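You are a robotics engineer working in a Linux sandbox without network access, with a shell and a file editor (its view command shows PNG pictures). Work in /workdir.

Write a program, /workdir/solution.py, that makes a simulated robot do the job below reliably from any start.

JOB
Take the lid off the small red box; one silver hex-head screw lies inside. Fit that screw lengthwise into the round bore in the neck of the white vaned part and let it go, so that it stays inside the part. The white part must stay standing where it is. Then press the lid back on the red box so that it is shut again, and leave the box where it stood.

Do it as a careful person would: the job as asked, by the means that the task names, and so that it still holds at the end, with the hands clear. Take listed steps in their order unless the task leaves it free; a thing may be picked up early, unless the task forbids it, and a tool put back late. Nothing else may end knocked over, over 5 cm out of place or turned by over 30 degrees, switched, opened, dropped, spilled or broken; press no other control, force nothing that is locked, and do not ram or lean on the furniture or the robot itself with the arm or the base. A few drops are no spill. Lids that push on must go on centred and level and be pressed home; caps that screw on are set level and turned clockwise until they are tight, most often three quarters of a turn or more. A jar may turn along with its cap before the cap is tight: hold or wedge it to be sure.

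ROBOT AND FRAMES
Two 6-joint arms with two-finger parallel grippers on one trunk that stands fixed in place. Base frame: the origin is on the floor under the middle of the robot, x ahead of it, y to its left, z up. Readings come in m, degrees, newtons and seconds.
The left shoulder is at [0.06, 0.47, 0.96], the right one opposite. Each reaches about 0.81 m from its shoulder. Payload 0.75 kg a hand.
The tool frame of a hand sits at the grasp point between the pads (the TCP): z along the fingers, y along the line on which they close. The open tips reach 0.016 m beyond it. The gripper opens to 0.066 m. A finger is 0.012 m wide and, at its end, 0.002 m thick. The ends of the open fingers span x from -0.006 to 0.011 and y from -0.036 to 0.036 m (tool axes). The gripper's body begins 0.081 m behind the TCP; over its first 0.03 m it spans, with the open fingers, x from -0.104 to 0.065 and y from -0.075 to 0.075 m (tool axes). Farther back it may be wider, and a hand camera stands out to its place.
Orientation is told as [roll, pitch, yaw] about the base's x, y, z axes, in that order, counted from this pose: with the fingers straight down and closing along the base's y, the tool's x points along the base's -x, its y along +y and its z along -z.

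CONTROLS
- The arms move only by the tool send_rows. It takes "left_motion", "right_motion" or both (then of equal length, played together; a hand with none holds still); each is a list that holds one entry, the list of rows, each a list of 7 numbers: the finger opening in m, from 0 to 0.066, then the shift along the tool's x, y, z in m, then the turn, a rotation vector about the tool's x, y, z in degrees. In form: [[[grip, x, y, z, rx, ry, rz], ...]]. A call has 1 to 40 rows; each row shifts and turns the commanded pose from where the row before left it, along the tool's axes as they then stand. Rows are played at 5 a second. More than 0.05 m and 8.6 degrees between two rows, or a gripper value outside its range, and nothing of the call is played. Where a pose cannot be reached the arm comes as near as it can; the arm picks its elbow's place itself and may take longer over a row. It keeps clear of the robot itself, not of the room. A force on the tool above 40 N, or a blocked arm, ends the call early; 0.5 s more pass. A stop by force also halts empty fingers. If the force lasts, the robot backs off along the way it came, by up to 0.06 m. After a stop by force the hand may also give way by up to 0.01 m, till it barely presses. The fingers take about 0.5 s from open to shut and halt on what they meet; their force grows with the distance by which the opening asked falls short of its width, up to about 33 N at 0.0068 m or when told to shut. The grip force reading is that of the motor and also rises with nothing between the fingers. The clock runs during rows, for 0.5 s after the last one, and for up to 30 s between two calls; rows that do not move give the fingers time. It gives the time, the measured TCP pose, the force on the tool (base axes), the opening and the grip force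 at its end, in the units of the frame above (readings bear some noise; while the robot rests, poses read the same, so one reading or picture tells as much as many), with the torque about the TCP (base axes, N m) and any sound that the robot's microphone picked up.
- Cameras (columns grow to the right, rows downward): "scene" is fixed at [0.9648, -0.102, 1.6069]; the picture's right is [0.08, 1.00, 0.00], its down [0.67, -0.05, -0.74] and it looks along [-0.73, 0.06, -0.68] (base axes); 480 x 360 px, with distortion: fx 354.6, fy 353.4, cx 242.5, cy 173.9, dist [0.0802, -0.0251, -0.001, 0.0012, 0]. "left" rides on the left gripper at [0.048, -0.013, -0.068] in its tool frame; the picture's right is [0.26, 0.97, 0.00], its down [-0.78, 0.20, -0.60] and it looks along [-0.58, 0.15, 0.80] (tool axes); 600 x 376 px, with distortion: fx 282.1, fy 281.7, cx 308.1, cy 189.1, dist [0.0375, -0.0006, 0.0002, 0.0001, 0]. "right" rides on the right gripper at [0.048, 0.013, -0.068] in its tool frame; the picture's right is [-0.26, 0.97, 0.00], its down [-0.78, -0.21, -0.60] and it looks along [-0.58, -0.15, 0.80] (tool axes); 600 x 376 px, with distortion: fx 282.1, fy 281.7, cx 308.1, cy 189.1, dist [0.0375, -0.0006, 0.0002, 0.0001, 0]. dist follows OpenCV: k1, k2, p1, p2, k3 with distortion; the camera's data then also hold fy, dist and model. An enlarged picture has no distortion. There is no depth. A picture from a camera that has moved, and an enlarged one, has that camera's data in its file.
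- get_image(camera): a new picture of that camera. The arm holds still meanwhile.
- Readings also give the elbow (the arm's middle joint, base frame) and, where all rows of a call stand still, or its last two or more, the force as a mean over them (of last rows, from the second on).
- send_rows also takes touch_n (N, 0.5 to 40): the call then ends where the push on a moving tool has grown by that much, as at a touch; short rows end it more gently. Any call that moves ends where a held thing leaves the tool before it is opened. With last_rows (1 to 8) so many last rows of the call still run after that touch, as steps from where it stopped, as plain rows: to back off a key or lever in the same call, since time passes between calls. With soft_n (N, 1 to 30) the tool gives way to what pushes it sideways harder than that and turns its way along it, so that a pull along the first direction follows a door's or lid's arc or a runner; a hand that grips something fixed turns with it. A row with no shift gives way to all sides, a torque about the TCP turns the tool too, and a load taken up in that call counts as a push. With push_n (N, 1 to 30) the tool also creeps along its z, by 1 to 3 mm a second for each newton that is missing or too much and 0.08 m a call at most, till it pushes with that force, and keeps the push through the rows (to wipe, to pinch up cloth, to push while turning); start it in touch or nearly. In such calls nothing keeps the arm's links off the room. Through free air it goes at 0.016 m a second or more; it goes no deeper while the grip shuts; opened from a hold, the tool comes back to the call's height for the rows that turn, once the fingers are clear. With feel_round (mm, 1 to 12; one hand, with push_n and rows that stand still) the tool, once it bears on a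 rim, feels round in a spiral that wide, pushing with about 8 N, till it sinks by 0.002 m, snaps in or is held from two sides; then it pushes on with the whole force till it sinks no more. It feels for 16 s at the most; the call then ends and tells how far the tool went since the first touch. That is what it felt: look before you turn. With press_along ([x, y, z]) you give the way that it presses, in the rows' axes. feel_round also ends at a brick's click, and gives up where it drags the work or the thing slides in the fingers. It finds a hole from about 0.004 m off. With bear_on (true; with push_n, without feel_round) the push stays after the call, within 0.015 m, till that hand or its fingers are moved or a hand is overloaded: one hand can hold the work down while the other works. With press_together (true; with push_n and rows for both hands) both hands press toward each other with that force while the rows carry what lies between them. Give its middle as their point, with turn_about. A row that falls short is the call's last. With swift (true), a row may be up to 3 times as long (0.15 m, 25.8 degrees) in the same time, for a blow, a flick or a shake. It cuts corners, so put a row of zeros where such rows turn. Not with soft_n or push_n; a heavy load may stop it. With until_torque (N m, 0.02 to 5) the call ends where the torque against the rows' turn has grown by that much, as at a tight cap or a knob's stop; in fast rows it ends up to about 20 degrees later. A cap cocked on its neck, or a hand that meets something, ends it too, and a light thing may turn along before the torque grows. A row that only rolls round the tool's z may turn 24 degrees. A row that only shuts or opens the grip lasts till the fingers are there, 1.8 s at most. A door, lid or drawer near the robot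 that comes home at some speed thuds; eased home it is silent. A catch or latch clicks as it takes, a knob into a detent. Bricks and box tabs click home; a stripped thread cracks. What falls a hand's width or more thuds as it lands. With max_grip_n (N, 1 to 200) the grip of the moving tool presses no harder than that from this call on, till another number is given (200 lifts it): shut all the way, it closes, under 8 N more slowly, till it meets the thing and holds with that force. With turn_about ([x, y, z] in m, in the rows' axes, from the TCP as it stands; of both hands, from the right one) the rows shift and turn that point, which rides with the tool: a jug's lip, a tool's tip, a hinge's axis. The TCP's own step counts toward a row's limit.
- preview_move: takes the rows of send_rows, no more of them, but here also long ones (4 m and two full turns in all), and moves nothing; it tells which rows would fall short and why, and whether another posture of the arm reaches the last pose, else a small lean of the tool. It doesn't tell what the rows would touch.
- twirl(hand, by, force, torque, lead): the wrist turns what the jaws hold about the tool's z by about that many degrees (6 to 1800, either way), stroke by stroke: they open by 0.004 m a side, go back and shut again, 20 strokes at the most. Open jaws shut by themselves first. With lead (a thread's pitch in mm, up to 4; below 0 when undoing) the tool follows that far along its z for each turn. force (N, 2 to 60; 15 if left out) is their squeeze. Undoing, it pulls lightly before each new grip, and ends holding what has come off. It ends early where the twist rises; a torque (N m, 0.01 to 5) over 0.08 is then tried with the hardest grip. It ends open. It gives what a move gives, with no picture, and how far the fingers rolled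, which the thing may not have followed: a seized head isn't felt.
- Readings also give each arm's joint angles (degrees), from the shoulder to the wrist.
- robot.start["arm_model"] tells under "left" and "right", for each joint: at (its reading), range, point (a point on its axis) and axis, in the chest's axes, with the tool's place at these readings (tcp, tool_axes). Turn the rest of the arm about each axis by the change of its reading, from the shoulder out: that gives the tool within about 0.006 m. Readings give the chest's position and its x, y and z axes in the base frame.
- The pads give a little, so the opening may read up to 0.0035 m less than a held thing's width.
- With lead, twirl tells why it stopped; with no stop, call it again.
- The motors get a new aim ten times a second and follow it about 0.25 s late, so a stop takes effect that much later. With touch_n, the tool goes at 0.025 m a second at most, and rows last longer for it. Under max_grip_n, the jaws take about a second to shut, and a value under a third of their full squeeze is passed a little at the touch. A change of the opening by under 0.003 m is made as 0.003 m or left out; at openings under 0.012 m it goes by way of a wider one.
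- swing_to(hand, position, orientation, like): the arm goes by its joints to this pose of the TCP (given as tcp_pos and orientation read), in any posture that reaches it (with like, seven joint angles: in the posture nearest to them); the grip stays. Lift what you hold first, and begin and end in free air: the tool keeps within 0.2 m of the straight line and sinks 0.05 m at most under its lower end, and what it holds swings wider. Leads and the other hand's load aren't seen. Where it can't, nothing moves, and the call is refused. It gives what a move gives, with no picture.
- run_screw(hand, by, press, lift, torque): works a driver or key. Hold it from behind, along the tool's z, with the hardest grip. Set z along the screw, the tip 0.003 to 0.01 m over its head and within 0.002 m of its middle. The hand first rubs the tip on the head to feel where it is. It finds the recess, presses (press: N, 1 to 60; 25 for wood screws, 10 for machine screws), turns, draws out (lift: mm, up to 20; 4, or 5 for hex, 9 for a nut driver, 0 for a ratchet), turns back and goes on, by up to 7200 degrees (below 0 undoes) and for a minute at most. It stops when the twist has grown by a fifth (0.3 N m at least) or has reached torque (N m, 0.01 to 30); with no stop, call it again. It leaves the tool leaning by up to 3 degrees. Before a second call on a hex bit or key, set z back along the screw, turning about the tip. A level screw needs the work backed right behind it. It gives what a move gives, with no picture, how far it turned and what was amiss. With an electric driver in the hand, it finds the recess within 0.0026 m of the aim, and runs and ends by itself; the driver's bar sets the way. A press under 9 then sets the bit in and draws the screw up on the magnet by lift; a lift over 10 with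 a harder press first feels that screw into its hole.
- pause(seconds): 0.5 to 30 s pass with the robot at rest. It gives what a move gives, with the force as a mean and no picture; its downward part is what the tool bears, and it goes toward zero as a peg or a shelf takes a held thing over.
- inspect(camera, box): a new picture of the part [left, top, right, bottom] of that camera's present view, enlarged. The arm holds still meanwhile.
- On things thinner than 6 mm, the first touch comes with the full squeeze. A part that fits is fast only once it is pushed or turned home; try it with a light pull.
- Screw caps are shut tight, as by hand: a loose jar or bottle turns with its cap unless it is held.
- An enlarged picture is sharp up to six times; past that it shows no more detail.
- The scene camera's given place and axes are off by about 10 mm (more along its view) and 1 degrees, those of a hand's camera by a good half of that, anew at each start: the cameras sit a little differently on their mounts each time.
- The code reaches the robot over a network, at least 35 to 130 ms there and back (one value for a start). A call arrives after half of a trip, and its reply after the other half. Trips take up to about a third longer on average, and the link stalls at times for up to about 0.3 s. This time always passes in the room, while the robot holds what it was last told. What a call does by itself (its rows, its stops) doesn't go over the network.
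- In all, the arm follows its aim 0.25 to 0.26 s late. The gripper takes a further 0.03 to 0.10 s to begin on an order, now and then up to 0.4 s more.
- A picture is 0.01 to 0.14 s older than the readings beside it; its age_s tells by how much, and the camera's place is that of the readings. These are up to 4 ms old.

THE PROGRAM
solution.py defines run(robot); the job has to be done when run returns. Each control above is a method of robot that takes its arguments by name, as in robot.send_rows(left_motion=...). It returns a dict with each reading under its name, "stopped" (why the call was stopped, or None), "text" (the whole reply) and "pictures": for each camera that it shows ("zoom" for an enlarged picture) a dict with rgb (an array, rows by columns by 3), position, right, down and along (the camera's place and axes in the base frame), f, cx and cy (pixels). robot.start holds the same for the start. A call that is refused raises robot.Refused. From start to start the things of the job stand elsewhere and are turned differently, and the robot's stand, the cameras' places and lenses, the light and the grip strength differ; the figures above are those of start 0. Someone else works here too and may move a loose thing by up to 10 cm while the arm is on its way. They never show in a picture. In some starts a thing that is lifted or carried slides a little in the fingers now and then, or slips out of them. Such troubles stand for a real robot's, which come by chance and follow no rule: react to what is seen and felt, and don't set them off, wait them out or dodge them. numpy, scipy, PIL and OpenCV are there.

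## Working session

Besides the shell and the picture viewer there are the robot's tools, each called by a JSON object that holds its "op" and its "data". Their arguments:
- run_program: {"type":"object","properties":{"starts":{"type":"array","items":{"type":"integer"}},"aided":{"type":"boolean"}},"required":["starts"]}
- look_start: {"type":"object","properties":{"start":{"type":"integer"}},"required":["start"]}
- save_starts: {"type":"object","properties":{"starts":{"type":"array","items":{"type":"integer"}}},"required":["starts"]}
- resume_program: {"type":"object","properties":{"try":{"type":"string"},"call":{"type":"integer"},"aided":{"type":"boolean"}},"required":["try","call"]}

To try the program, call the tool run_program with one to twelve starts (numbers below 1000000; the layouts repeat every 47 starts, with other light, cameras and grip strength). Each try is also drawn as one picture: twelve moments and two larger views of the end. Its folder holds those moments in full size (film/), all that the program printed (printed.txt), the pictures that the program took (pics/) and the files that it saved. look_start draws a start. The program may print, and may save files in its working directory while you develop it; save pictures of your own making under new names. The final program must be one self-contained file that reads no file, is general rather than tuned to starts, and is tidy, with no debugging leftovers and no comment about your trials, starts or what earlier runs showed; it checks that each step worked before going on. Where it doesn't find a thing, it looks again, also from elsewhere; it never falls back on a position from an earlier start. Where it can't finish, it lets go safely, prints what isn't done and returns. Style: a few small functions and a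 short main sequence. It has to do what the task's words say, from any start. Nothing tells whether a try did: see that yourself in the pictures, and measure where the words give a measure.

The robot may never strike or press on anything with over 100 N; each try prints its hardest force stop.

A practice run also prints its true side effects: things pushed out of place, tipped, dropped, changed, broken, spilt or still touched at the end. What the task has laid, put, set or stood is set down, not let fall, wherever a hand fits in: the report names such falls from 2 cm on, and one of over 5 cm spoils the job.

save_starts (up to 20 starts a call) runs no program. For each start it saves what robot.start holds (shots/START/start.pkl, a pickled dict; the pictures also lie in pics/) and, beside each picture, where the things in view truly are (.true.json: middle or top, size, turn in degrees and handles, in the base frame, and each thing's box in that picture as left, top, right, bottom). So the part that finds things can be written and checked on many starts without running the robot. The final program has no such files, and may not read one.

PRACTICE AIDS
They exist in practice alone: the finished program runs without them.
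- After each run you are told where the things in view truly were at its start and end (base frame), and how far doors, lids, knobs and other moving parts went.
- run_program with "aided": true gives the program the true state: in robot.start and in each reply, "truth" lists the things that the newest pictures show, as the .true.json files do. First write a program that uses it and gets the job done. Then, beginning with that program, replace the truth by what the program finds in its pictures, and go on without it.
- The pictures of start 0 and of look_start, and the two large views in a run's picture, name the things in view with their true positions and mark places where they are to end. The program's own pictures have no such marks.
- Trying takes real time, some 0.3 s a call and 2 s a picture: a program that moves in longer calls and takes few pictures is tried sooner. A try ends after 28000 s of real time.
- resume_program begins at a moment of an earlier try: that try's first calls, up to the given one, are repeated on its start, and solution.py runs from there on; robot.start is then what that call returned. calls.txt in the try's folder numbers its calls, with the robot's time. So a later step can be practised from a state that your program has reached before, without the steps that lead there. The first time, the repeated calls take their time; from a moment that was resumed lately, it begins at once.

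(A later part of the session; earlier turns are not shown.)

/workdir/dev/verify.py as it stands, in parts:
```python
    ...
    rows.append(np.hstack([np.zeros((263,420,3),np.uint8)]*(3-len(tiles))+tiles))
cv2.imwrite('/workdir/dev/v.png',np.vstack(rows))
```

{"op": "run_program", "data": {"starts": [300,301,302,303,304,305,306,307,308,309,310,311]}}

```text
start 300: the program ran to its end; ended at 448 s after 232 calls; force stops 0; side effects: none; picture: runs/140_start300/film.png
truly, at the start (base frame, m): parts box middle [0.43, 0.057, 0.802], turned -90.0 degrees; calibration master middle [0.422, 0.201, 0.86], turned 54.0 degrees; data plug middle [0.6, 0.226, 1.226], turned -120.0 degrees; green data cable middle [0.604, 0.291, 1.241]; trigger plug middle [0.609, 0.231, 1.268], turned -120.0 degrees; grey trigger cable middle [0.604, 0.282, 1.27]; camera box data socket middle [0.629, 0.209, 1.226], slid to -0.0 (shut 0.0, open 0.0); parts box lid middle [0.43, 0.057, 0.835], turned -90.0 degrees; camera box trigger socket middle [0.637, 0.215, 1.268], slid to 0.0 (shut 0.0, open 0.0); wing nut middle [0.37, 0.407, 0.79], turned -90.0 degrees; swirler casting middle [0.62, -0.045, 0.86], turned -170.0 degrees; swirler casting middle [0.61, -0.185, 0.86], turned 170.0 degrees
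truly, at the end (base frame, m): parts box middle [0.432, 0.056, 0.802], turned -90.0 degrees; calibration master middle [0.422, 0.201, 0.86], turned 54.0 degrees; green data cable middle [0.604, 0.291, 1.241]; data plug middle [0.6, 0.226, 1.226], turned -120.0 degrees; grey trigger cable middle [0.604, 0.282, 1.27]; trigger plug middle [0.609, 0.231, 1.268], turned -120.0 degrees; camera box data socket middle [0.629, 0.209, 1.226], slid to -0.0 (shut 0.0, open 0.0); camera box trigger socket middle [0.637, 0.215, 1.268], slid to 0.0 (shut 0.0, open 0.0)
truly, parts that move: camera box data socket slides from 0 (shut) to 0 (open) mm: -0 at the start, -0 to -0 on the way, -0 at the end; camera box trigger socket slides from 0 (shut) to 0 (open) mm: 0 at the start, 0 to 0 on the way, 0 at the end
Done.

start 301: the program ran to its end; ended at 863 s after 387 calls; force stops 0; side effects: master tipped; master was pushed out of place; picture: runs/140_start301/film.png
truly, at the start (base frame, m): parts box middle [0.43, -0.167, 0.802], turned -90.0 degrees; calibration master middle [0.476, 0.05, 0.86], turned -176.0 degrees; wing nut middle [0.37, 0.183, 0.79], turned -90.0 degrees; parts box lid middle [0.43, -0.167, 0.835], turned -90.0 degrees; swirler casting middle [0.62, 0.055, 0.86], turned -170.0 degrees
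truly, at the end (base frame, m): parts box middle [0.437, -0.168, 0.802], turned -70.0 degrees; calibration master middle [0.423, 0.054, 0.83], turned 120.0 degrees; parts box lid middle [0.437, -0.168, 0.835], turned -70.0 degrees; wing nut middle [0.37, 0.183, 0.79], turned -90.0 degrees
truly, parts that move: camera box data socket slides from 0 (shut) to 0 (open) mm: -0 at the start, -0 to -0 on the way, -0 at the end; camera box trigger socket slides from 0 (shut) to 0 (open) mm: 0 at the start, 0 to 0 on the way, 0 at the end
take_lid_off: something has moved beside the white part
clear_hands: something has moved beside the white part
take_lid_off: something has moved beside the white part
take_lid_off: the white part is not to be seen
take_lid_off: the white part is not to be seen
take_lid_off: the white part is not to be seen
take_lid_off: the white part is not to be seen
take_lid_off: the white part is not to be seen
Not done: take_lid_off, fit_screw, put_lid_on, put_box_back

start 302: the program ran to its end; ended at 417 s after 227 calls; force stops 0; side effects: none; picture: runs/140_start302/film.png
truly, at the start (base frame, m): parts box middle [0.38, -0.098, 0.802], turned -90.0 degrees; calibration master middle [0.377, 0.101, 0.86], turned 51.0 degrees; parts box lid middle [0.38, -0.098, 0.835], turned -90.0 degrees; swirler casting middle [0.56, -0.135, 0.86], turned 170.0 degrees; wing nut middle [0.32, 0.252, 0.79], turned -90.0 degrees; swirler casting middle [0.57, 0.005, 0.86], turned -170.0 degrees
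truly, at the end (base frame, m): parts box middle [0.383, -0.097, 0.802], turned -89.0 degrees; calibration master middle [0.377, 0.101, 0.86], turned 51.0 degrees; wing nut middle [0.32, 0.252, 0.79], turned -90.0 degrees; parts box lid middle [0.383, -0.097, 0.835], turned -90.0 degrees
truly, parts that move: camera box data socket slides from 0 (shut) to 0 (open) mm: -0 at the start, -0 to -0 on the way, -0 at the end
Done.

start 303: the program ran to its end; ended at 442 s after 195 calls; force stops 0; side effects: none; picture: runs/140_start303/film.png
truly, at the start (base frame, m): parts box middle [0.41, -0.05, 0.802], turned -90.0 degrees; calibration master middle [0.477, 0.222, 0.86], turned 85.0 degrees; parts box lid middle [0.41, -0.05, 0.835], turned -90.0 degrees; data plug middle [0.55, 0.276, 1.226], turned -120.0 degrees; camera box data socket middle [0.579, 0.259, 1.226], slid to -0.0 (shut 0.0, open 0.0); trigger plug middle [0.559, 0.281, 1.268], turned -120.0 degrees; camera box trigger socket middle [0.587, 0.265, 1.268], slid to 0.0 (shut 0.0, open 0.0); green data cable middle [0.554, 0.341, 1.241]; grey trigger cable middle [0.554, 0.332, 1.27]; wing nut middle [0.35, 0.3, 0.79], turned -90.0 degrees; swirler casting middle [0.56, -0.135, 0.86], turned 170.0 degrees; swirler casting middle [0.57, 0.005, 0.86], turned -170.0 degrees
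truly, at the end (base frame, m): parts box middle [0.411, -0.049, 0.802], turned -89.0 degrees; calibration master middle [0.477, 0.222, 0.86], turned 85.0 degrees; green data cable middle [0.554, 0.341, 1.241]; data plug middle [0.55, 0.276, 1.226], turned -120.0 degrees; grey trigger cable middle [0.554, 0.332, 1.27]; trigger plug middle [0.559, 0.281, 1.268], turned -120.0 degrees; camera box data socket middle [0.579, 0.259, 1.226], slid to -0.0 (shut 0.0, open 0.0); black link cable middle [0.607, 0.439, 1.161]; wing nut middle [0.35, 0.3, 0.79], turned -90.0 degrees; camera box trigger socket middle [0.587, 0.265, 1.268], slid to 0.0 (shut 0.0, open 0.0); parts box lid middle [0.411, -0.049, 0.835], turned -90.0 degrees
truly, parts that move: camera box data socket slides from 0 (shut) to 0 (open) mm: -0 at the start, -0 to -0 on the way, -0 at the end; camera box trigger socket slides from 0 (shut) to 0 (open) mm: 0 at the start, 0 to 0 on the way, 0 at the end
Done.

start 304: the program ran to its end; ended at 355 s after 163 calls; force stops 0; side effects: none; picture: runs/140_start304/film.png
truly, at the start (base frame, m): parts box middle [0.43, -0.214, 0.802], turned -90.0 degrees; calibration master middle [0.481, 0.093, 0.86], turned 15.0 degrees; green data cable middle [0.604, 0.341, 1.241]; grey trigger cable middle [0.604, 0.332, 1.27]; parts box lid middle [0.43, -0.214, 0.835], turned -90.0 degrees; data plug middle [0.6, 0.276, 1.226], turned -120.0 degrees; trigger plug middle [0.609, 0.281, 1.268], turned -120.0 degrees; camera box data socket middle [0.629, 0.259, 1.226], slid to -0.0 (shut 0.0, open 0.0); camera box trigger socket middle [0.637, 0.265, 1.268], slid to 0.0 (shut 0.0, open 0.0); spray can button middle [0.605,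 0.665, 0.927], slid to -0.0 (shut 0.0, open 0.004)
truly, at the end (base frame, m): parts box middle [0.436, -0.221, 0.802], turned -87.0 degrees; calibration master middle [0.481, 0.093, 0.86], turned 15.0 degrees; green data cable middle [0.604, 0.341, 1.241]; data plug middle [0.6, 0.276, 1.226], turned -120.0 degrees; parts box lid middle [0.436, -0.221, 0.835], turned -87.0 degrees; grey trigger cable middle [0.604, 0.332, 1.27]; trigger plug middle [0.609, 0.281, 1.268], turned -120.0 degrees; camera box data socket middle [0.629, 0.259, 1.226], slid to -0.0 (shut 0.0, open 0.0); camera box trigger socket middle [0.637, 0.265, 1.268], slid to 0.0 (shut 0.0, open 0.0); wing nut middle [0.37, 0.136, 0.79], turned -90.0 degrees
truly, parts that move: camera box data socket slides from 0 (shut) to 0 (open) mm: -0 at the start, -0 to -0 on the way, -0 at the end; camera box trigger socket slides from 0 (shut) to 0 (open) mm: 0 at the start, 0 to 0 on the way, 0 at the end; spray can button slides from 0 (shut) to 4 (open) mm: -0 at the start, -0 to -0 on the way, -0 at the end
Done.

start 305: the program ran to its end; ended at 447 s after 193 calls; force stops 0; side effects: none; picture: runs/140_start305/film.png
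truly, at the start (base frame, m): parts box middle [0.448, -0.05, 0.802], turned -90.0 degrees; calibration master middle [0.475, 0.225, 0.86], turned 25.0 degrees; parts box lid middle [0.448, -0.05, 0.835], turned -90.0 degrees; wing nut middle [0.388, 0.3, 0.79], turned -90.0 degrees
truly, at the end (base frame, m): parts box middle [0.449, -0.048, 0.802], turned -90.0 degrees; calibration master middle [0.475, 0.225, 0.86], turned 25.0 degrees
Done.

start 306: the program ran to its end; ended at 457 s after 223 calls; force stops 0; side effects: none; picture: runs/140_start306/film.png
truly, at the start (base frame, m): parts box middle [0.43, -0.004, 0.802], turned -90.0 degrees; calibration master middle [0.42, 0.24, 0.86], turned -23.0 degrees; data plug middle [0.6, 0.276, 1.226], turned -120.0 degrees; camera box data socket middle [0.629, 0.259, 1.226], slid to -0.0 (shut 0.0, open 0.0); parts box lid middle [0.43, -0.004, 0.835], turned -90.0 degrees; trigger plug middle [0.609, 0.281, 1.268], turned -120.0 degrees; green data cable middle [0.604, 0.341, 1.241]; grey trigger cable middle [0.604, 0.332, 1.27]; camera box trigger socket middle [0.637, 0.265, 1.268], slid to 0.0 (shut 0.0, open 0.0); wing nut middle [0.37, 0.346, 0.79], turned -90.0 degrees; black link cable middle [0.657, 0.439, 1.161]; swirler casting middle [0.61, -0.135, 0.86], turned 170.0 degrees; swirler casting middle [0.62, 0.005, 0.86], turned -170.0 degrees
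truly, at the end (base frame, m): parts box middle [0.429, 0.003, 0.802], turned -90.0 degrees; calibration master middle [0.42, 0.24, 0.86], turned -23.0 degrees; wing nut middle [0.37, 0.346, 0.79], turned -90.0 degrees; green data cable middle [0.604, 0.341, 1.241]; data plug middle [0.6, 0.276, 1.226], turned -120.0 degrees; grey trigger cable middle [0.604, 0.332, 1.27]; trigger plug middle [0.609, 0.281, 1.268], turned -120.0 degrees; camera box data socket middle [0.629, 0.259, 1.226], slid to -0.0 (shut 0.0, open 0.0); black link cable middle [0.657, 0.439, 1.161]; camera box trigger socket middle [0.637, 0.265, 1.268], slid to 0.0 (shut 0.0, open 0.0)
truly, parts that move: camera box data socket slides from 0 (shut) to 0 (open) mm: -0 at the start, -0 to -0 on the way, -0 at the end; camera box trigger socket slides from 0 (shut) to 0 (open) mm: 0 at the start, 0 to 0 on the way, 0 at the end
Done.

start 307: the program ran to its end; ended at 510 s after 285 calls; force stops 0; side effects: none; picture: runs/140_start307/film.png
truly, at the start (base frame, m): parts box middle [0.38, -0.237, 0.802], turned -90.0 degrees; calibration master middle [0.409, -0.034, 0.86], turned -88.0 degrees; green data cable middle [0.554, 0.341, 1.241]; grey trigger cable middle [0.554, 0.332, 1.27]; data plug middle [0.55, 0.276, 1.226], turned -120.0 degrees; trigger plug middle [0.559, 0.281, 1.268], turned -120.0 degrees; parts box lid middle [0.38, -0.237, 0.835], turned -90.0 degrees; spray can button middle [0.555, 0.665, 0.927], slid to -0.0 (shut 0.0, open 0.004); black scanner lead middle [0.662, 0.497, 0.937]; matting spray can middle [0.555, 0.665, 0.848], turned -90.0 degrees
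truly, at the end (base frame, m): parts box middle [0.381, -0.239, 0.802], turned -90.0 degrees; calibration master middle [0.409, -0.034, 0.86], turned -88.0 degrees; green data cable middle [0.554, 0.341, 1.241]; data plug middle [0.55, 0.276, 1.226], turned -120.0 degrees; grey trigger cable middle [0.554, 0.332, 1.27]; trigger plug middle [0.559, 0.281, 1.268], turned -120.0 degrees; parts box lid middle [0.381, -0.239, 0.835], turned -90.0 degrees; wing nut middle [0.32, 0.113, 0.79], turned -90.0 degrees
truly, parts that move: spray can button slides from 0 (shut) to 4 (open) mm: -0 at the start, -0 to -0 on the way, -0 at the end; camera box data socket slides from 0 (shut) to 0 (open) mm: -0 at the start, -0 to -0 on the way, -0 at the end
fit_screw: stopped in row 6 (right hand): the held thing left the tool; the commanded pose is now the measured one
Done.

start 308: the program ran to its end; ended at 1526 s after 796 calls; force stops 0; side effects: red box/cap on the floor; red box/cap was dropped, not set down; picture: runs/140_start308/film.png
truly, at the start (base frame, m): parts box middle [0.43, -0.123, 0.802], turned -90.0 degrees; calibration master middle [0.461, 0.049, 0.86], turned 45.0 degrees; parts box lid middle [0.43, -0.123, 0.835], turned -90.0 degrees; wing nut middle [0.37, 0.227, 0.79], turned -90.0 degrees; swirler casting middle [0.61, -0.085, 0.86], turned 170.0 degrees; swirler casting middle [0.62, 0.055, 0.86], turned -170.0 degrees
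truly, at the end (base frame, m): parts box middle [0.459, -0.107, 0.802], turned -70.0 degrees; boxed bolt middle [0.458, 0.045, 0.914], turned -153.0 degrees; calibration master middle [0.461, 0.049, 0.86], turned 45.0 degrees; green data cable middle [0.604, 0.391, 1.241]; grey trigger cable middle [0.604, 0.382, 1.27]; wing nut middle [0.37, 0.227, 0.79], turned -90.0 degrees; trigger plug middle [0.609, 0.331, 1.268], turned -120.0 degrees
fit_screw: stopped in row 7 (right hand): the held thing left the tool; the commanded pose is now the measured one
fit_screw: stopped in row 7 (right hand): the held thing left the tool; the commanded pose is now the measured one
fit_screw: the screw did not enter the bore
fit_screw: the screw has not gone down the bore
The screw was not seen to go down the bore, but it shows nowhere else.
put_lid_on: stopped in row 2 (right hand): the held thing left the tool; the commanded pose is now the measured one
put_lid_on: stopped in row 18 (right hand): the held thing left the tool; the commanded pose is now the measured one
put_lid_on: the lid is not to be seen
put_lid_on: the lid is not to be seen
put_lid_on: the lid is not to be seen
put_lid_on: the lid is not to be seen
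put_lid_on: the lid is not to be seen
Not done: put_lid_on, put_box_back

start 309: the program ran to its end; ended at 422 s after 220 calls; force stops 0; side effects: none; picture: runs/140_start309/film.png
truly, at the start (base frame, m): parts box middle [0.545, -0.05, 0.802], turned -90.0 degrees; calibration master middle [0.43, 0.162, 0.86], turned 73.0 degrees; data plug middle [0.65, 0.276, 1.226], turned -120.0 degrees; camera box data socket middle [0.679, 0.259, 1.226], slid to -0.0 (shut 0.0, open 0.0); trigger plug middle [0.659, 0.281, 1.268], turned -120.0 degrees; green data cable middle [0.654, 0.341, 1.241]; wing nut middle [0.485, 0.3, 0.79], turned -90.0 degrees; grey trigger cable middle [0.654, 0.332, 1.27]; camera box trigger socket middle [0.687, 0.265, 1.268], slid to 0.0 (shut 0.0, open 0.0); parts box lid middle [0.545, -0.05, 0.835], turned -90.0 degrees
truly, at the end (base frame, m): parts box middle [0.543, -0.049, 0.802], turned -88.0 degrees; calibration master middle [0.43, 0.162, 0.86], turned 73.0 degrees; green data cable middle [0.654, 0.341, 1.241]; data plug middle [0.65, 0.276, 1.226], turned -120.0 degrees; grey trigger cable middle [0.654, 0.332, 1.27]; trigger plug middle [0.659, 0.281, 1.268], turned -120.0 degrees; camera box data socket middle [0.679, 0.259, 1.226], slid to -0.0 (shut 0.0, open 0.0)
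truly, parts that move: camera box data socket slides from 0 (shut) to 0 (open) mm: -0 at the start, -0 to -0 on the way, -0 at the end; camera box trigger socket slides from 0 (shut) to 0 (open) mm: 0 at the start, 0 to 0 on the way, 0 at the end
Done.

start 310: the program ran to its end; ended at 428 s after 196 calls; force stops 0; side effects: none; picture: runs/140_start310/film.png
truly, at the start (base frame, m): parts box middle [0.43, 0.035, 0.802], turned -90.0 degrees; calibration master middle [0.49, 0.269, 0.86], turned -17.0 degrees; trigger plug middle [0.609, 0.281, 1.268], turned -120.0 degrees; green data cable middle [0.604, 0.341, 1.241]; grey trigger cable middle [0.604, 0.332, 1.27]; parts box lid middle [0.43, 0.035, 0.835], turned -90.0 degrees; wing nut middle [0.37, 0.385, 0.79], turned -90.0 degrees
truly, at the end (base frame, m): parts box middle [0.431, 0.035, 0.802], turned -90.0 degrees; calibration master middle [0.49, 0.269, 0.86], turned -17.0 degrees; wing nut middle [0.37, 0.385, 0.79], turned -90.0 degrees; green data cable middle [0.604, 0.341, 1.241]; grey trigger cable middle [0.604, 0.332, 1.27]; trigger plug middle [0.609, 0.281, 1.268], turned -120.0 degrees
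truly, parts that move: spray can button slides from 0 (shut) to 4 (open) mm: -0 at the start, -0 to -0 on the way, -0 at the end
Done.

start 311: the program ran to its end; ended at 517 s after 270 calls; force stops 0; side effects: none; picture: runs/140_start311/film.png
truly, at the start (base frame, m): parts box middle [0.431, -0.05, 0.802], turned -90.0 degrees; calibration master middle [0.519, 0.121, 0.86], turned 119.0 degrees; parts box lid middle [0.431, -0.05, 0.835], turned -90.0 degrees; wing nut middle [0.371, 0.3, 0.79], turned -90.0 degrees
truly, at the end (base frame, m): parts box middle [0.432, -0.047, 0.802], turned -90.0 degrees; calibration master middle [0.519, 0.121, 0.86], turned 119.0 degrees; wing nut middle [0.371, 0.3, 0.79], turned -90.0 degrees
take_lid_off: something has moved beside the white part
fit_screw: the bore is not to be seen
Done.
```

View /workdir/runs/140_start301/film.png

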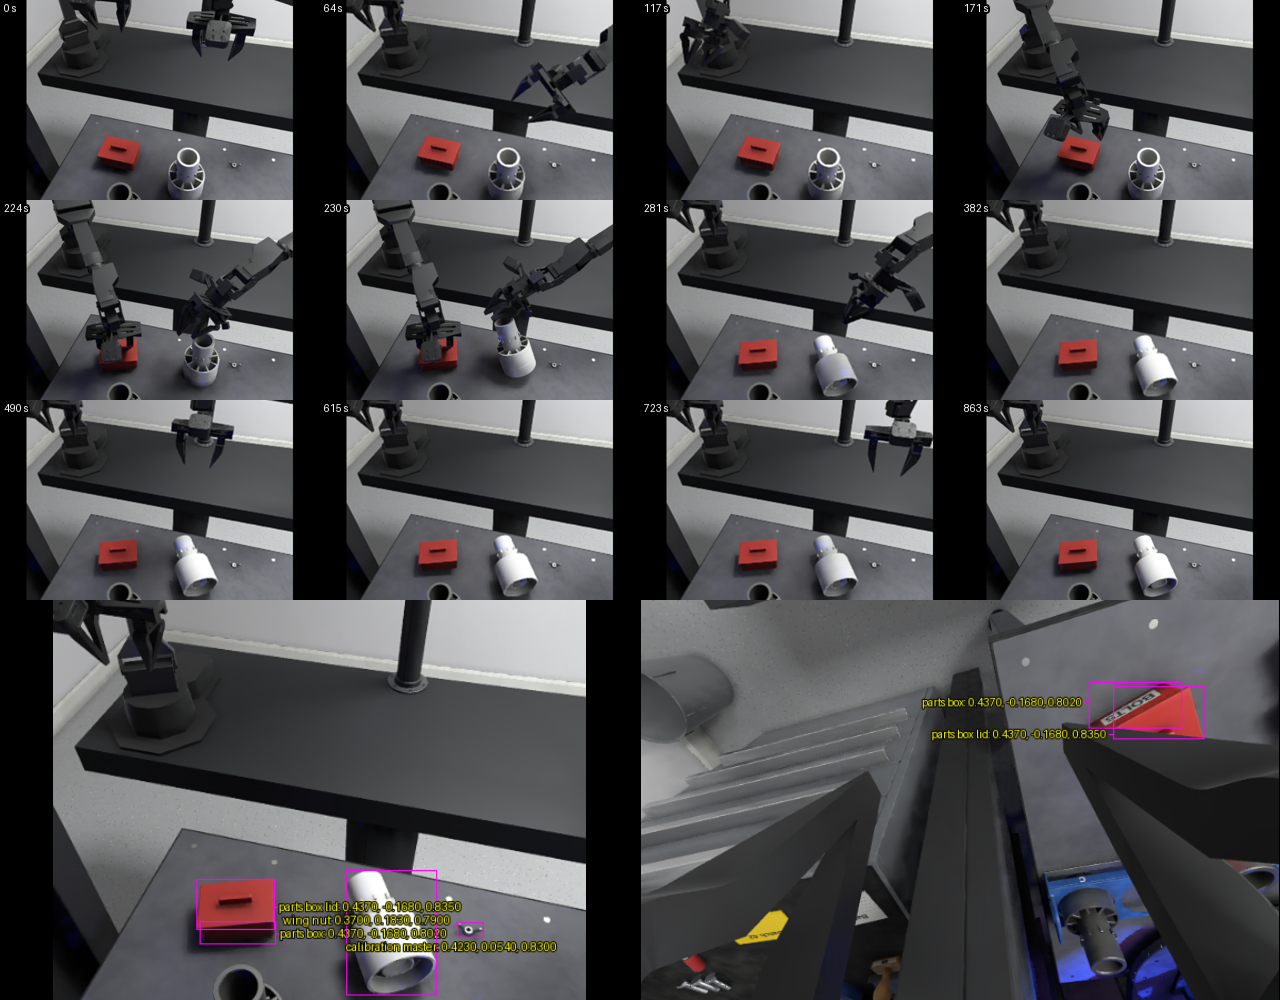

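View /workdir/runs/140_start308/film.png

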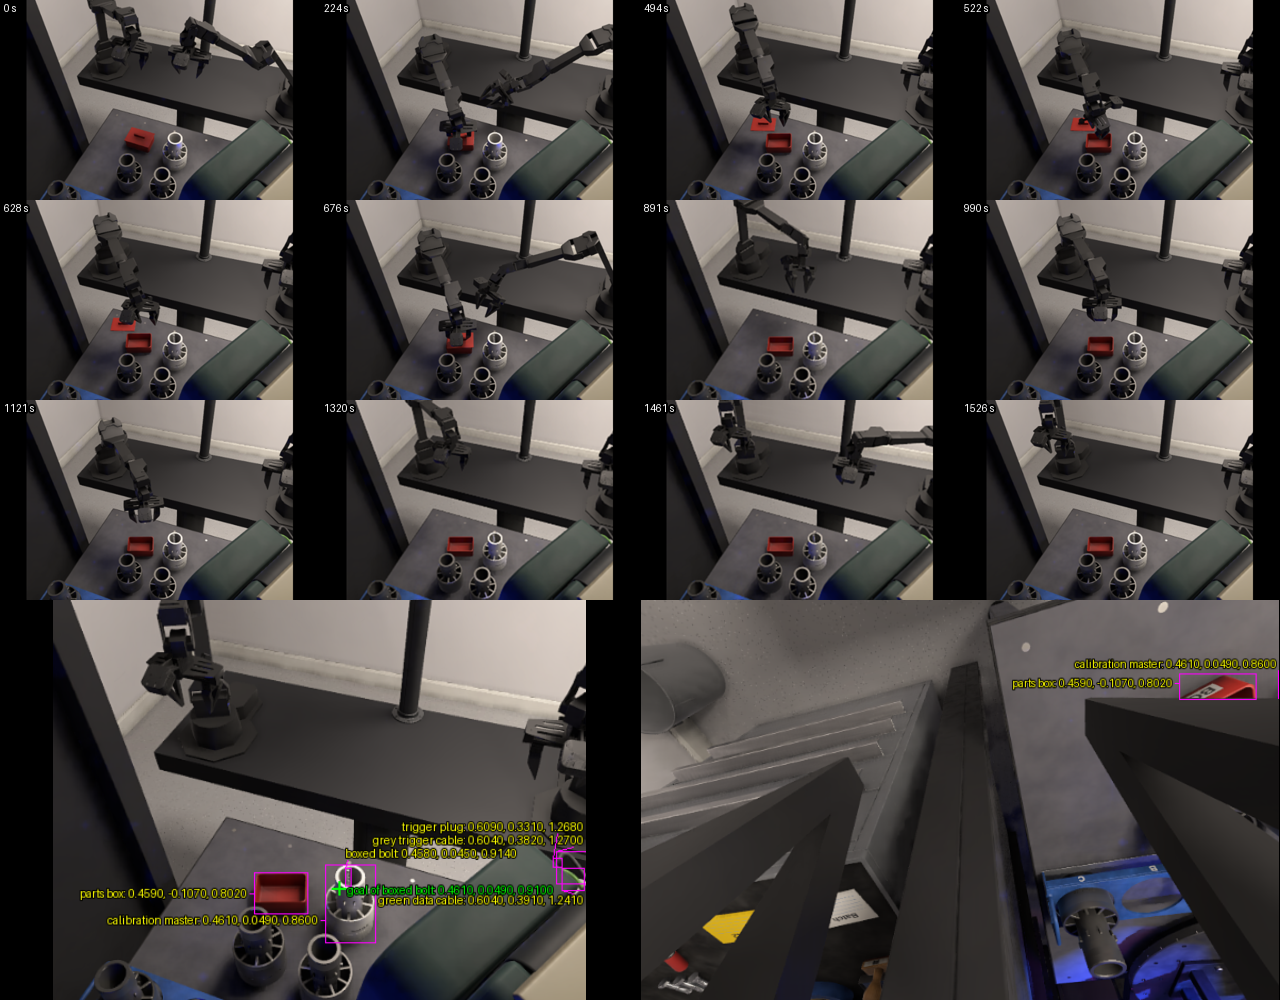

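```bash
cd /workdir; ls runs/140_start301/pics | tr '\n' ' '; echo; ls runs/140_start308/pics | tr '\n' ' '; ls runs/140_start301 runs/140_start301/film
```

```text
000_left.json 000_left.png 000_right.json 000_right.png 000_scene.json 000_scene.png 005_left.json 005_left.png 007_left.json 007_left.png 010_left.json 010_left.png 014_right.json 014_right.png 016_right.json 016_right.png 019_right.json 019_right.png 023_left.json 023_left.png 027_left.json 027_left.png 032_left.json 032_left.png 035_left.json 035_left.png 040_left.json 040_left.png 044_right.json 044_right.png 048_right.json 048_right.png 052_right.json 052_right.png 056_right.json 056_right.png 060_right.json 060_right.png 066_right.json 066_right.png 068_scene.json 068_scene.png 070_scene.json 070_scene.png 072_scene.json 072_scene.png 074_scene.json 074_scene.png 076_right.json 076_right.png 094_right.json 094_right.png 096_scene.json 096_scene.png 098_scene.json 098_scene.png 100_right.json 100_right.png 111_left.json 111_left.png 113_scene.json 113_scene.png 115_scene.json 115_scene.png 117_scene.json 117_scene.png 119_scene.json 119_scene.png 121_scene.json 121_scene.png 123_scene.json 123_scene.png 125_scene.json 125_scene.png 127_scene.json 127_scene.png 129_scene.json 129_scene.png 131_scene.json 131_scene.png 133_scene.json 133_scene.png 135_scene.json 135_scene.png 138_scene.json 138_scene.png 151_left.json 151_left.png 153_scene.json 153_scene.png 159_left.json 159_left.png 161_left.json 161_left.png 165_left.json 165_left.png 168_left.json 168_left.png 173_left.json 173_left.png 175_left.json 175_left.png 177_left.json 177_left.png 181_right.json 181_right.png 183_right.json 183_right.png 185_right.json 185_right.png 188_left.json 188_left.png 190_left.json 190_left.png 194_right.json 194_right.png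 196_right.json 196_right.png 199_left.json 199_left.png 201_left.json 201_left.png 203_left.json 203_left.png 207_right.json 207_right.png 209_right.json 209_right.png 211_right.json 211_right.png 217_right.json 217_right.png 219_right.json 219_right.png 221_right.json 221_right.png 224_right.json 224_right.png 229_left.json 229_left.png 231_left.json 231_left.png 233_left.json 233_left.png 236_right.json 236_right.png 239_right.json 239_right.png 241_right.json 241_right.png 244_left.json 244_left.png 246_left.json 246_left.png 249_right.json 249_right.png 251_right.json 251_right.png 255_left.json 255_left.png 257_left.json 257_left.png 259_left.json 259_left.png 262_right.json 262_right.png 264_right.json 264_right.png 266_right.json 266_right.png 272_right.json 272_right.png 274_right.json 274_right.png 276_right.json 276_right.png 278_right.json 278_right.png 283_left.json 283_left.png 285_left.json 285_left.png 287_left.json 287_left.png 290_right.json 290_right.png 292_right.json 292_right.png 294_right.json 294_right.png 298_left.json 298_left.png 300_left.json 300_left.png 303_right.json 303_right.png 305_right.json 305_right.png 308_left.json 308_left.png 310_left.json 310_left.png 312_left.json 312_left.png 316_right.json 316_right.png 318_right.json 318_right.png 320_right.json 320_right.png 325_right.json 325_right.png 327_right.json 327_right.png 330_right.json 330_right.png 332_right.json 332_right.png 335_left.json 335_left.png 337_left.json 337_left.png 339_left.json 339_left.png 343_right.json 343_right.png 345_right.json 345_right.png 347_right.json 347_right.png 350_left.json 350_left.png 352_left.json 352_left.png 355_right.json 355_right.png 357_right.json 357_right.png 360_left.json 360_left.png 363_left.json 363_left.png 365_left.json 365_left.png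 368_right.json 368_right.png 370_right.json 370_right.png 372_right.json 372_right.png 377_right.json 377_right.png 379_right.json 379_right.png 382_right.json 382_right.png 384_right.json 384_right.png 388_left.json 388_left.png 390_left.json 390_left.png 392_left.json 392_left.png 395_right.json 395_right.png 398_right.json 398_right.png 400_right.json 400_right.png 403_left.json 403_left.png 405_left.json 405_left.png 408_right.json 408_right.png 410_right.json 410_right.png 413_left.json 413_left.png 415_left.json 415_left.png 417_left.json 417_left.png 421_right.json 421_right.png 423_right.json 423_right.png 425_right.json 425_right.png 
000_left.json 000_left.png 000_right.json 000_right.png 000_scene.json 000_scene.png 005_left.json 005_left.png 007_left.json 007_left.png 010_left.json 010_left.png 014_right.json 014_right.png 016_right.json 016_right.png 019_right.json 019_right.png 023_left.json 023_left.png 026_left.json 026_left.png 030_left.json 030_left.png 033_left.json 033_left.png 037_left.json 037_left.png 043_right.json 043_right.png 046_right.json 046_right.png 050_right.json 050_right.png 055_right.json 055_right.png 059_right.json 059_right.png 065_right.json 065_right.png 067_scene.json 067_scene.png 069_scene.json 069_scene.png 071_scene.json 071_scene.png 073_scene.json 073_scene.png 075_right.json 075_right.png 093_right.json 093_right.png 095_scene.json 095_scene.png 097_scene.json 097_scene.png 099_scene.json 099_scene.png 101_scene.json 101_scene.png 103_scene.json 103_scene.png 105_scene.json 105_scene.png 107_right.json 107_right.png 117_left.json 117_left.png 119_scene.json 119_scene.png 121_scene.json 121_scene.png 123_scene.json 123_scene.png 125_left.json 125_left.png 146_scene.json 146_scene.png 154_right.json 154_right.png 159_right.json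 159_right.png 161_scene.json 161_scene.png 163_scene.json 163_scene.png 165_scene.json 165_scene.png 167_scene.json 167_scene.png 169_right.json 169_right.png 190_right.json 190_right.png 193_right.json 193_right.png 195_scene.json 195_scene.png 197_scene.json 197_scene.png 199_scene.json 199_scene.png 201_scene.json 201_scene.png 203_right.json 203_right.png 220_right.json 220_right.png 225_right.json 225_right.png 227_scene.json 227_scene.png 229_scene.json 229_scene.png 231_right.json 231_right.png 243_right.json 243_right.png 246_right.json 246_right.png 259_right.json 259_right.png 261_right.json 261_right.png 274_right.json 274_right.png 280_right.json 280_right.png 282_right.json 282_right.png 284_scene.json 284_scene.png 286_scene.json 286_scene.png 288_scene.json 288_scene.png 290_scene.json 290_scene.png 292_scene.json 292_scene.png 294_scene.json 294_scene.png 296_right.json 296_right.png 298_scene.json 298_scene.png 300_scene.json 300_scene.png 302_scene.json 302_scene.png 304_scene.json 304_scene.png 306_scene.json 306_scene.png 308_scene.json 308_scene.png 310_scene.json 310_scene.png 312_scene.json 312_scene.png 314_scene.json 314_scene.png 316_scene.json 316_scene.png 318_scene.json 318_scene.png 320_scene.json 320_scene.png 322_scene.json 322_scene.png 324_scene.json 324_scene.png 326_scene.json 326_scene.png 328_right.json 328_right.png 332_left.json 332_left.png 334_left.json 334_left.png 336_left.json 336_left.png 340_right.json 340_right.png 342_right.json 342_right.png 344_right.json 344_right.png 347_left.json 347_left.png 349_left.json 349_left.png 352_right.json 352_right.png 354_right.json 354_right.png 358_left.json 358_left.png 360_left.json 360_left.png 362_left.json 362_left.png 365_right.json 365_right.png 367_right.json 367_right.png 369_right.json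 369_right.png 373_right.json 373_right.png 375_scene.json 375_scene.png 377_scene.json 377_scene.png 379_scene.json 379_scene.png 381_scene.json 381_scene.png 383_right.json 383_right.png 385_right.json 385_right.png 395_right.json 395_right.png 404_scene.json 404_scene.png 406_scene.json 406_scene.png 408_scene.json 408_scene.png 410_scene.json 410_scene.png 412_scene.json 412_scene.png 414_left.json 414_left.png 424_scene.json 424_scene.png 426_scene.json 426_scene.png 428_left.json 428_left.png 438_left.json 438_left.png 448_left.json 448_left.png 458_left.json 458_left.png 467_right.json 467_right.png 469_right.json 469_right.png 472_right.json 472_right.png 477_left.json 477_left.png 479_left.json 479_left.png 481_left.json 481_left.png 484_right.json 484_right.png 486_right.json 486_right.png 488_right.json 488_right.png 491_left.json 491_left.png 493_left.json 493_left.png 497_right.json 497_right.png 499_right.json 499_right.png 502_left.json 502_left.png 504_left.json 504_left.png 506_left.json 506_left.png 509_right.json 509_right.png 511_right.json 511_right.png 513_right.json 513_right.png 517_right.json 517_right.png 519_scene.json 519_scene.png 521_scene.json 521_scene.png 523_right.json 523_right.png 538_right.json 538_right.png 540_right.json 540_right.png 544_right.json 544_right.png 548_left.json 548_left.png 550_left.json 550_left.png 552_left.json 552_left.png 555_right.json 555_right.png 557_right.json 557_right.png 559_right.json 559_right.png 562_left.json 562_left.png 564_left.json 564_left.png 568_right.json 568_right.png 570_right.json 570_right.png 573_left.json 573_left.png 575_left.json 575_left.png 577_left.json 577_left.png 580_right.json 580_right.png 582_right.json 582_right.png 584_right.json 584_right.png 587_right.json 587_right.png 589_scene.json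 589_scene.png 591_scene.json 591_scene.png 593_scene.json 593_scene.png 595_right.json 595_right.png 600_right.json 600_right.png 602_right.json 602_right.png 605_right.json 605_right.png 609_left.json 609_left.png 612_left.json 612_left.png 614_left.json 614_left.png 617_right.json 617_right.png 619_right.json 619_right.png 621_right.json 621_right.png 624_left.json 624_left.png 626_left.json 626_left.png 629_right.json 629_right.png 631_right.json 631_right.png 634_left.json 634_left.png 636_left.json 636_left.png 638_left.json 638_left.png 642_right.json 642_right.png 644_right.json 644_right.png 646_right.json 646_right.png 649_right.json 649_right.png 651_scene.json 651_scene.png 653_scene.json 653_scene.png 655_right.json 655_right.png 660_right.json 660_right.png 662_right.json 662_right.png 665_right.json 665_right.png 669_left.json 669_left.png 671_left.json 671_left.png 673_left.json 673_left.png 677_right.json 677_right.png 679_right.json 679_right.png 681_right.json 681_right.png 684_left.json 684_left.png 686_left.json 686_left.png 689_right.json 689_right.png 691_right.json 691_right.png 694_left.json 694_left.png 696_left.json 696_left.png 698_left.json 698_left.png 701_right.json 701_right.png 703_right.json 703_right.png 705_right.json 705_right.png 709_right.json 709_right.png 711_scene.json 711_scene.png 713_scene.json 713_scene.png 715_right.json 715_right.png 720_right.json 720_right.png 722_right.json 722_right.png 725_right.json 725_right.png 729_left.json 729_left.png 731_left.json 731_left.png 733_left.json 733_left.png 736_right.json 736_right.png 739_right.json 739_right.png 741_right.json 741_right.png 744_left.json 744_left.png 746_left.json 746_left.png 749_right.json 749_right.png 751_right.json 751_right.png 754_left.json 754_left.png 756_left.json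 756_left.png 758_left.json 758_left.png 761_right.json 761_right.png 763_right.json 763_right.png 765_right.json 765_right.png 768_right.json 768_right.png 770_scene.json 770_scene.png 772_scene.json 772_scene.png 774_scene.json 774_scene.png 776_right.json 776_right.png 781_right.json 781_right.png 783_right.json 783_right.png 786_right.json 786_right.png 790_left.json 790_left.png 792_left.json 792_left.png 794_left.json 794_left.png 797_right.json 797_right.png 799_right.json 799_right.png 801_right.json 801_right.png 805_left.json 805_left.png 807_left.json 807_left.png 810_right.json 810_right.png 812_right.json 812_right.png 815_left.json 815_left.png 817_left.json 817_left.png 819_left.json 819_left.png 822_right.json 822_right.png 824_right.json 824_right.png 826_right.json 826_right.png 829_right.json 829_right.png 831_scene.json 831_scene.png 833_scene.json 833_scene.png 835_scene.json 835_scene.png 837_right.json 837_right.png runs/140_start301:
calls.txt
film
film.png
pics
printed.txt
solution.py

runs/140_start301/film:
00_0s.png
01_64s.png
02_117s.png
03_171s.png
04_224s.png
05_230s.png
06_281s.png
07_382s.png
08_490s.png
09_615s.png
10_723s.png
11_863s.png
```

```bash
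cd /workdir && cat > dev/pics.py <<'EOF'
import sys,glob,cv2,numpy as np
run,lo,hi=sys.argv[1],int(sys.argv[2]),int(sys.argv[3]); cols=int(sys.argv[4]); crop=[int(a) for a in sys.argv[5].split(',')] if len(sys.argv)>5 else None
ims=[]
for f in sorted(glob.glob(f'/workdir/runs/{run}/pics/*.png')):
    b=f.split('/')[-1]; n=int(b.split('_')[0])
    if lo<=n<=hi:
        im=cv2.imread(f)
        if 'scene' in b and crop: im=im[crop[1]:crop[3],crop[0]:crop[2]]
        w=1200//cols; im=cv2.resize(im,(w,int(w*im.shape[0]/im.shape[1])),interpolation=cv2.INTER_AREA if im.shape[1]>w else cv2.INTER_CUBIC)
        cv2.putText(im,b[:-4],(3,14),0,.5,(0,255,255),1); ims.append(im)
h=max(i.shape[0] for i in ims); w=ims[0].shape[1]; S=np.zeros((-(-len(ims)//cols)*h,cols*w,3),np.uint8)
for k,i in enumerate(ims): S[k//cols*h:k//cols*h+i.shape[0],k%cols*w:k%cols*w+w]=i
cv2.imwrite('/workdir/dev/v.png',S)
EOF
python3 dev/pics.py 140_start301 96 153 5 170,140,420,360; sed -n 100,140p runs/140_start301/calls.txt | tr '\n' ';'
```

```text
100 226.4 s get_image;101 227.4 s send_rows;102 227.5 s get_image;103 228.2 s send_rows;104 228.3 s get_image;105 229.1 s send_rows;106 229.2 s get_image;107 229.9 s send_rows;108 230.0 s get_image;109 230.8 s send_rows;110 230.9 s get_image;111 231.8 s send_rows;112 231.9 s get_image;113 232.7 s send_rows;114 232.7 s get_image;115 233.5 s swing_to;116 234.7 s send_rows;117 234.8 s get_image;118 235.6 s swing_to;119 244.3 s send_rows;120 245.6 s send_rows;121 246.4 s swing_to;122 247.2 s send_rows;123 248.1 s send_rows;124 249.9 s send_rows;125 251.3 s send_rows;126 255.5 s send_rows;127 263.0 s send_rows;128 263.1 s get_image;129 266.7 s send_rows;130 266.8 s get_image;131 267.6 s swing_to;132 273.2 s send_rows;133 273.9 s swing_to;134 281.5 s send_rows;135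 281.5 s get_image;136 288.5 s send_rows;137 288.6 s get_image;138 297.5 s send_rows;139 299.1 s send_rows;140 299.1 s get_image;
```

View /workdir/dev/v.png

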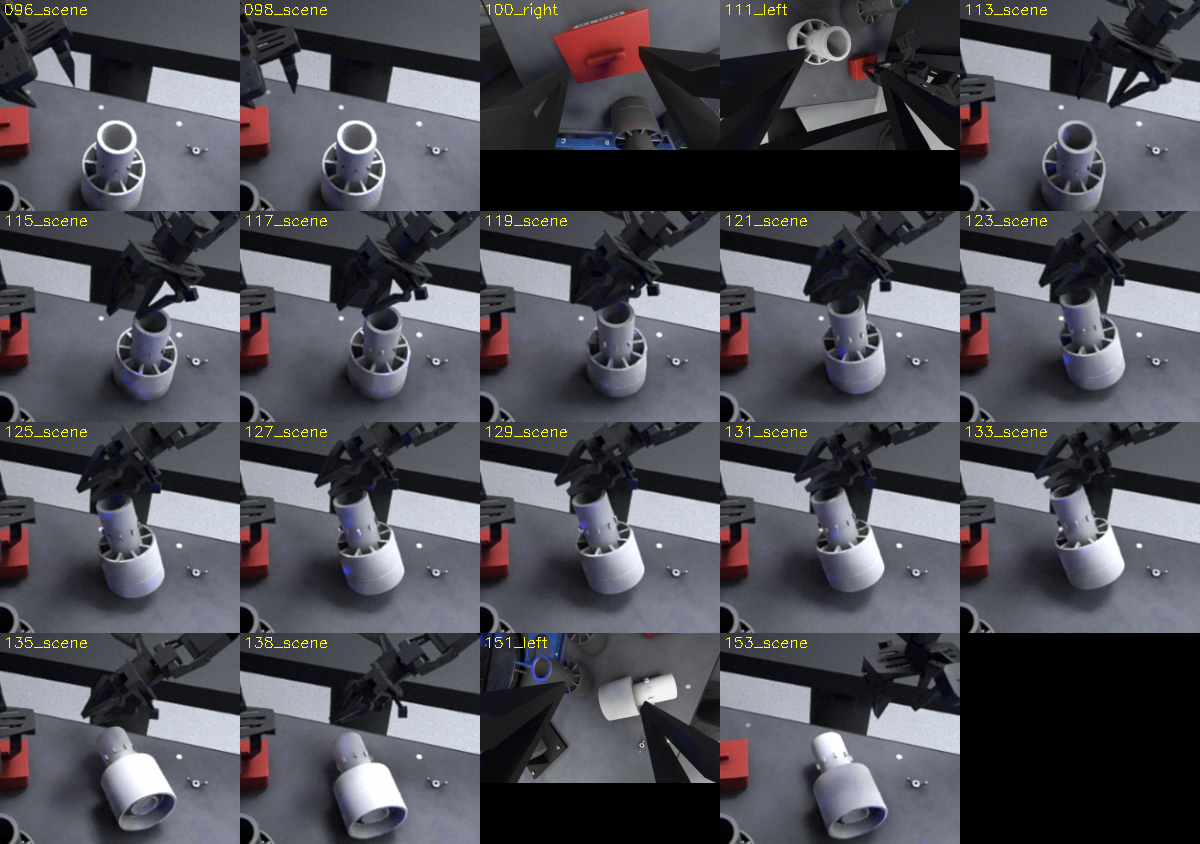

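```bash
cd /workdir && python3 - <<'EOF'
import cv2,numpy as np
R='runs/140_start308/pics/'
names=['246_right','259_right','261_right','274_right','296_right','328_right','373_right','383_right','385_right','395_right','414_left','428_left','438_left','448_left','458_left','467_right','469_right','472_right','513_right','517_right','523_right']
ims=[]
for n in names:
    im=cv2.resize(cv2.imread(R+n+'.png'),(400,250),interpolation=cv2.INTER_AREA); cv2.putText(im,n,(3,14),0,.5,(0,255,255),1); ims.append(im)
cv2.imwrite('dev/v.png',np.vstack([np.hstack(ims[i:i+3]) for i in range(0,21,3)]))
EOF
awk '$1>=335 && $1<=440' runs/140_start308/calls.txt | tr '\n' ';' | sed 's/send_rows/r/g; s/get_image/IMG/g'
```

```text
335 612.5 s r;336 612.5 s IMG;337 615.4 s r;338 623.2 s r;339 623.2 s IMG;340 624.9 s r;341 625.0 s IMG;342 626.4 s r;343 626.4 s IMG;344 627.6 s r;345 627.7 s IMG;346 628.9 s r;347 628.9 s IMG;348 630.3 s r;349 630.4 s IMG;350 633.9 s r;351 633.9 s IMG;352 635.4 s r;353 636.1 s r;354 637.5 s r;355 638.3 s r;356 639.0 s r;357 639.8 s r;358 641.2 s r;359 642.4 s r;360 646.6 s r;361 646.6 s IMG;362 648.4 s r;363 649.1 s r;364 650.1 s r;365 651.1 s r;366 652.0 s r;367 653.0 s r;368 653.9 s r;369 659.4 s r;370 659.5 s IMG;371 660.4 s r;372 660.5 s IMG;373 661.5 s r;374 661.5 s IMG;375 662.5 s r;376 662.6 s IMG;377 663.6 s r;378 663.6 s IMG;379 664.4 s r;380 664.5 s IMG;381 665.6 s r;382 666.7 s r;383 667.5 s r;384 668.7 s r;385 669.6 s r;386 670.6 s r;387 671.6 s r;388 672.3 s r;389 673.9 s r;390 673.9 s IMG;391 675.5 s r;392 675.6 s IMG;393 676.6 s r;394 676.6 s IMG;395 677.7 s r;396 678.7 s r;397 679.5 s r;398 680.6 s r;399 681.6 s r;400 682.6 s r;401 683.5 s r;402 684.4 s r;403 685.3 s r;404 685.4 s IMG;405 686.5 s r;406 687.6 s r;407 688.4 s r;408 689.5 s r;409 690.5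 s r;410 691.6 s r;411 692.6 s r;412 693.3 s r;413 694.2 s r;414 694.3 s IMG;415 695.4 s r;416 696.4 s r;417 697.1 s r;418 698.3 s r;419 699.2 s r;420 700.2 s r;421 701.3 s r;422 702.1 s r;423 703.0 s r;424 703.0 s IMG;425 704.9 s r;426 705.6 s swing_to;427 713.9 s r;428 714.7 s swing_to;429 719.9 s r;430 721.0 s r;431 725.1 s r;432 725.2 s IMG;433 733.5 s r;434 733.6 s IMG;435 742.3 s r;436 747.2 s r;437 747.3 s IMG;438 756.0 s r;439 758.5 s r;440 764.2 s r;
```

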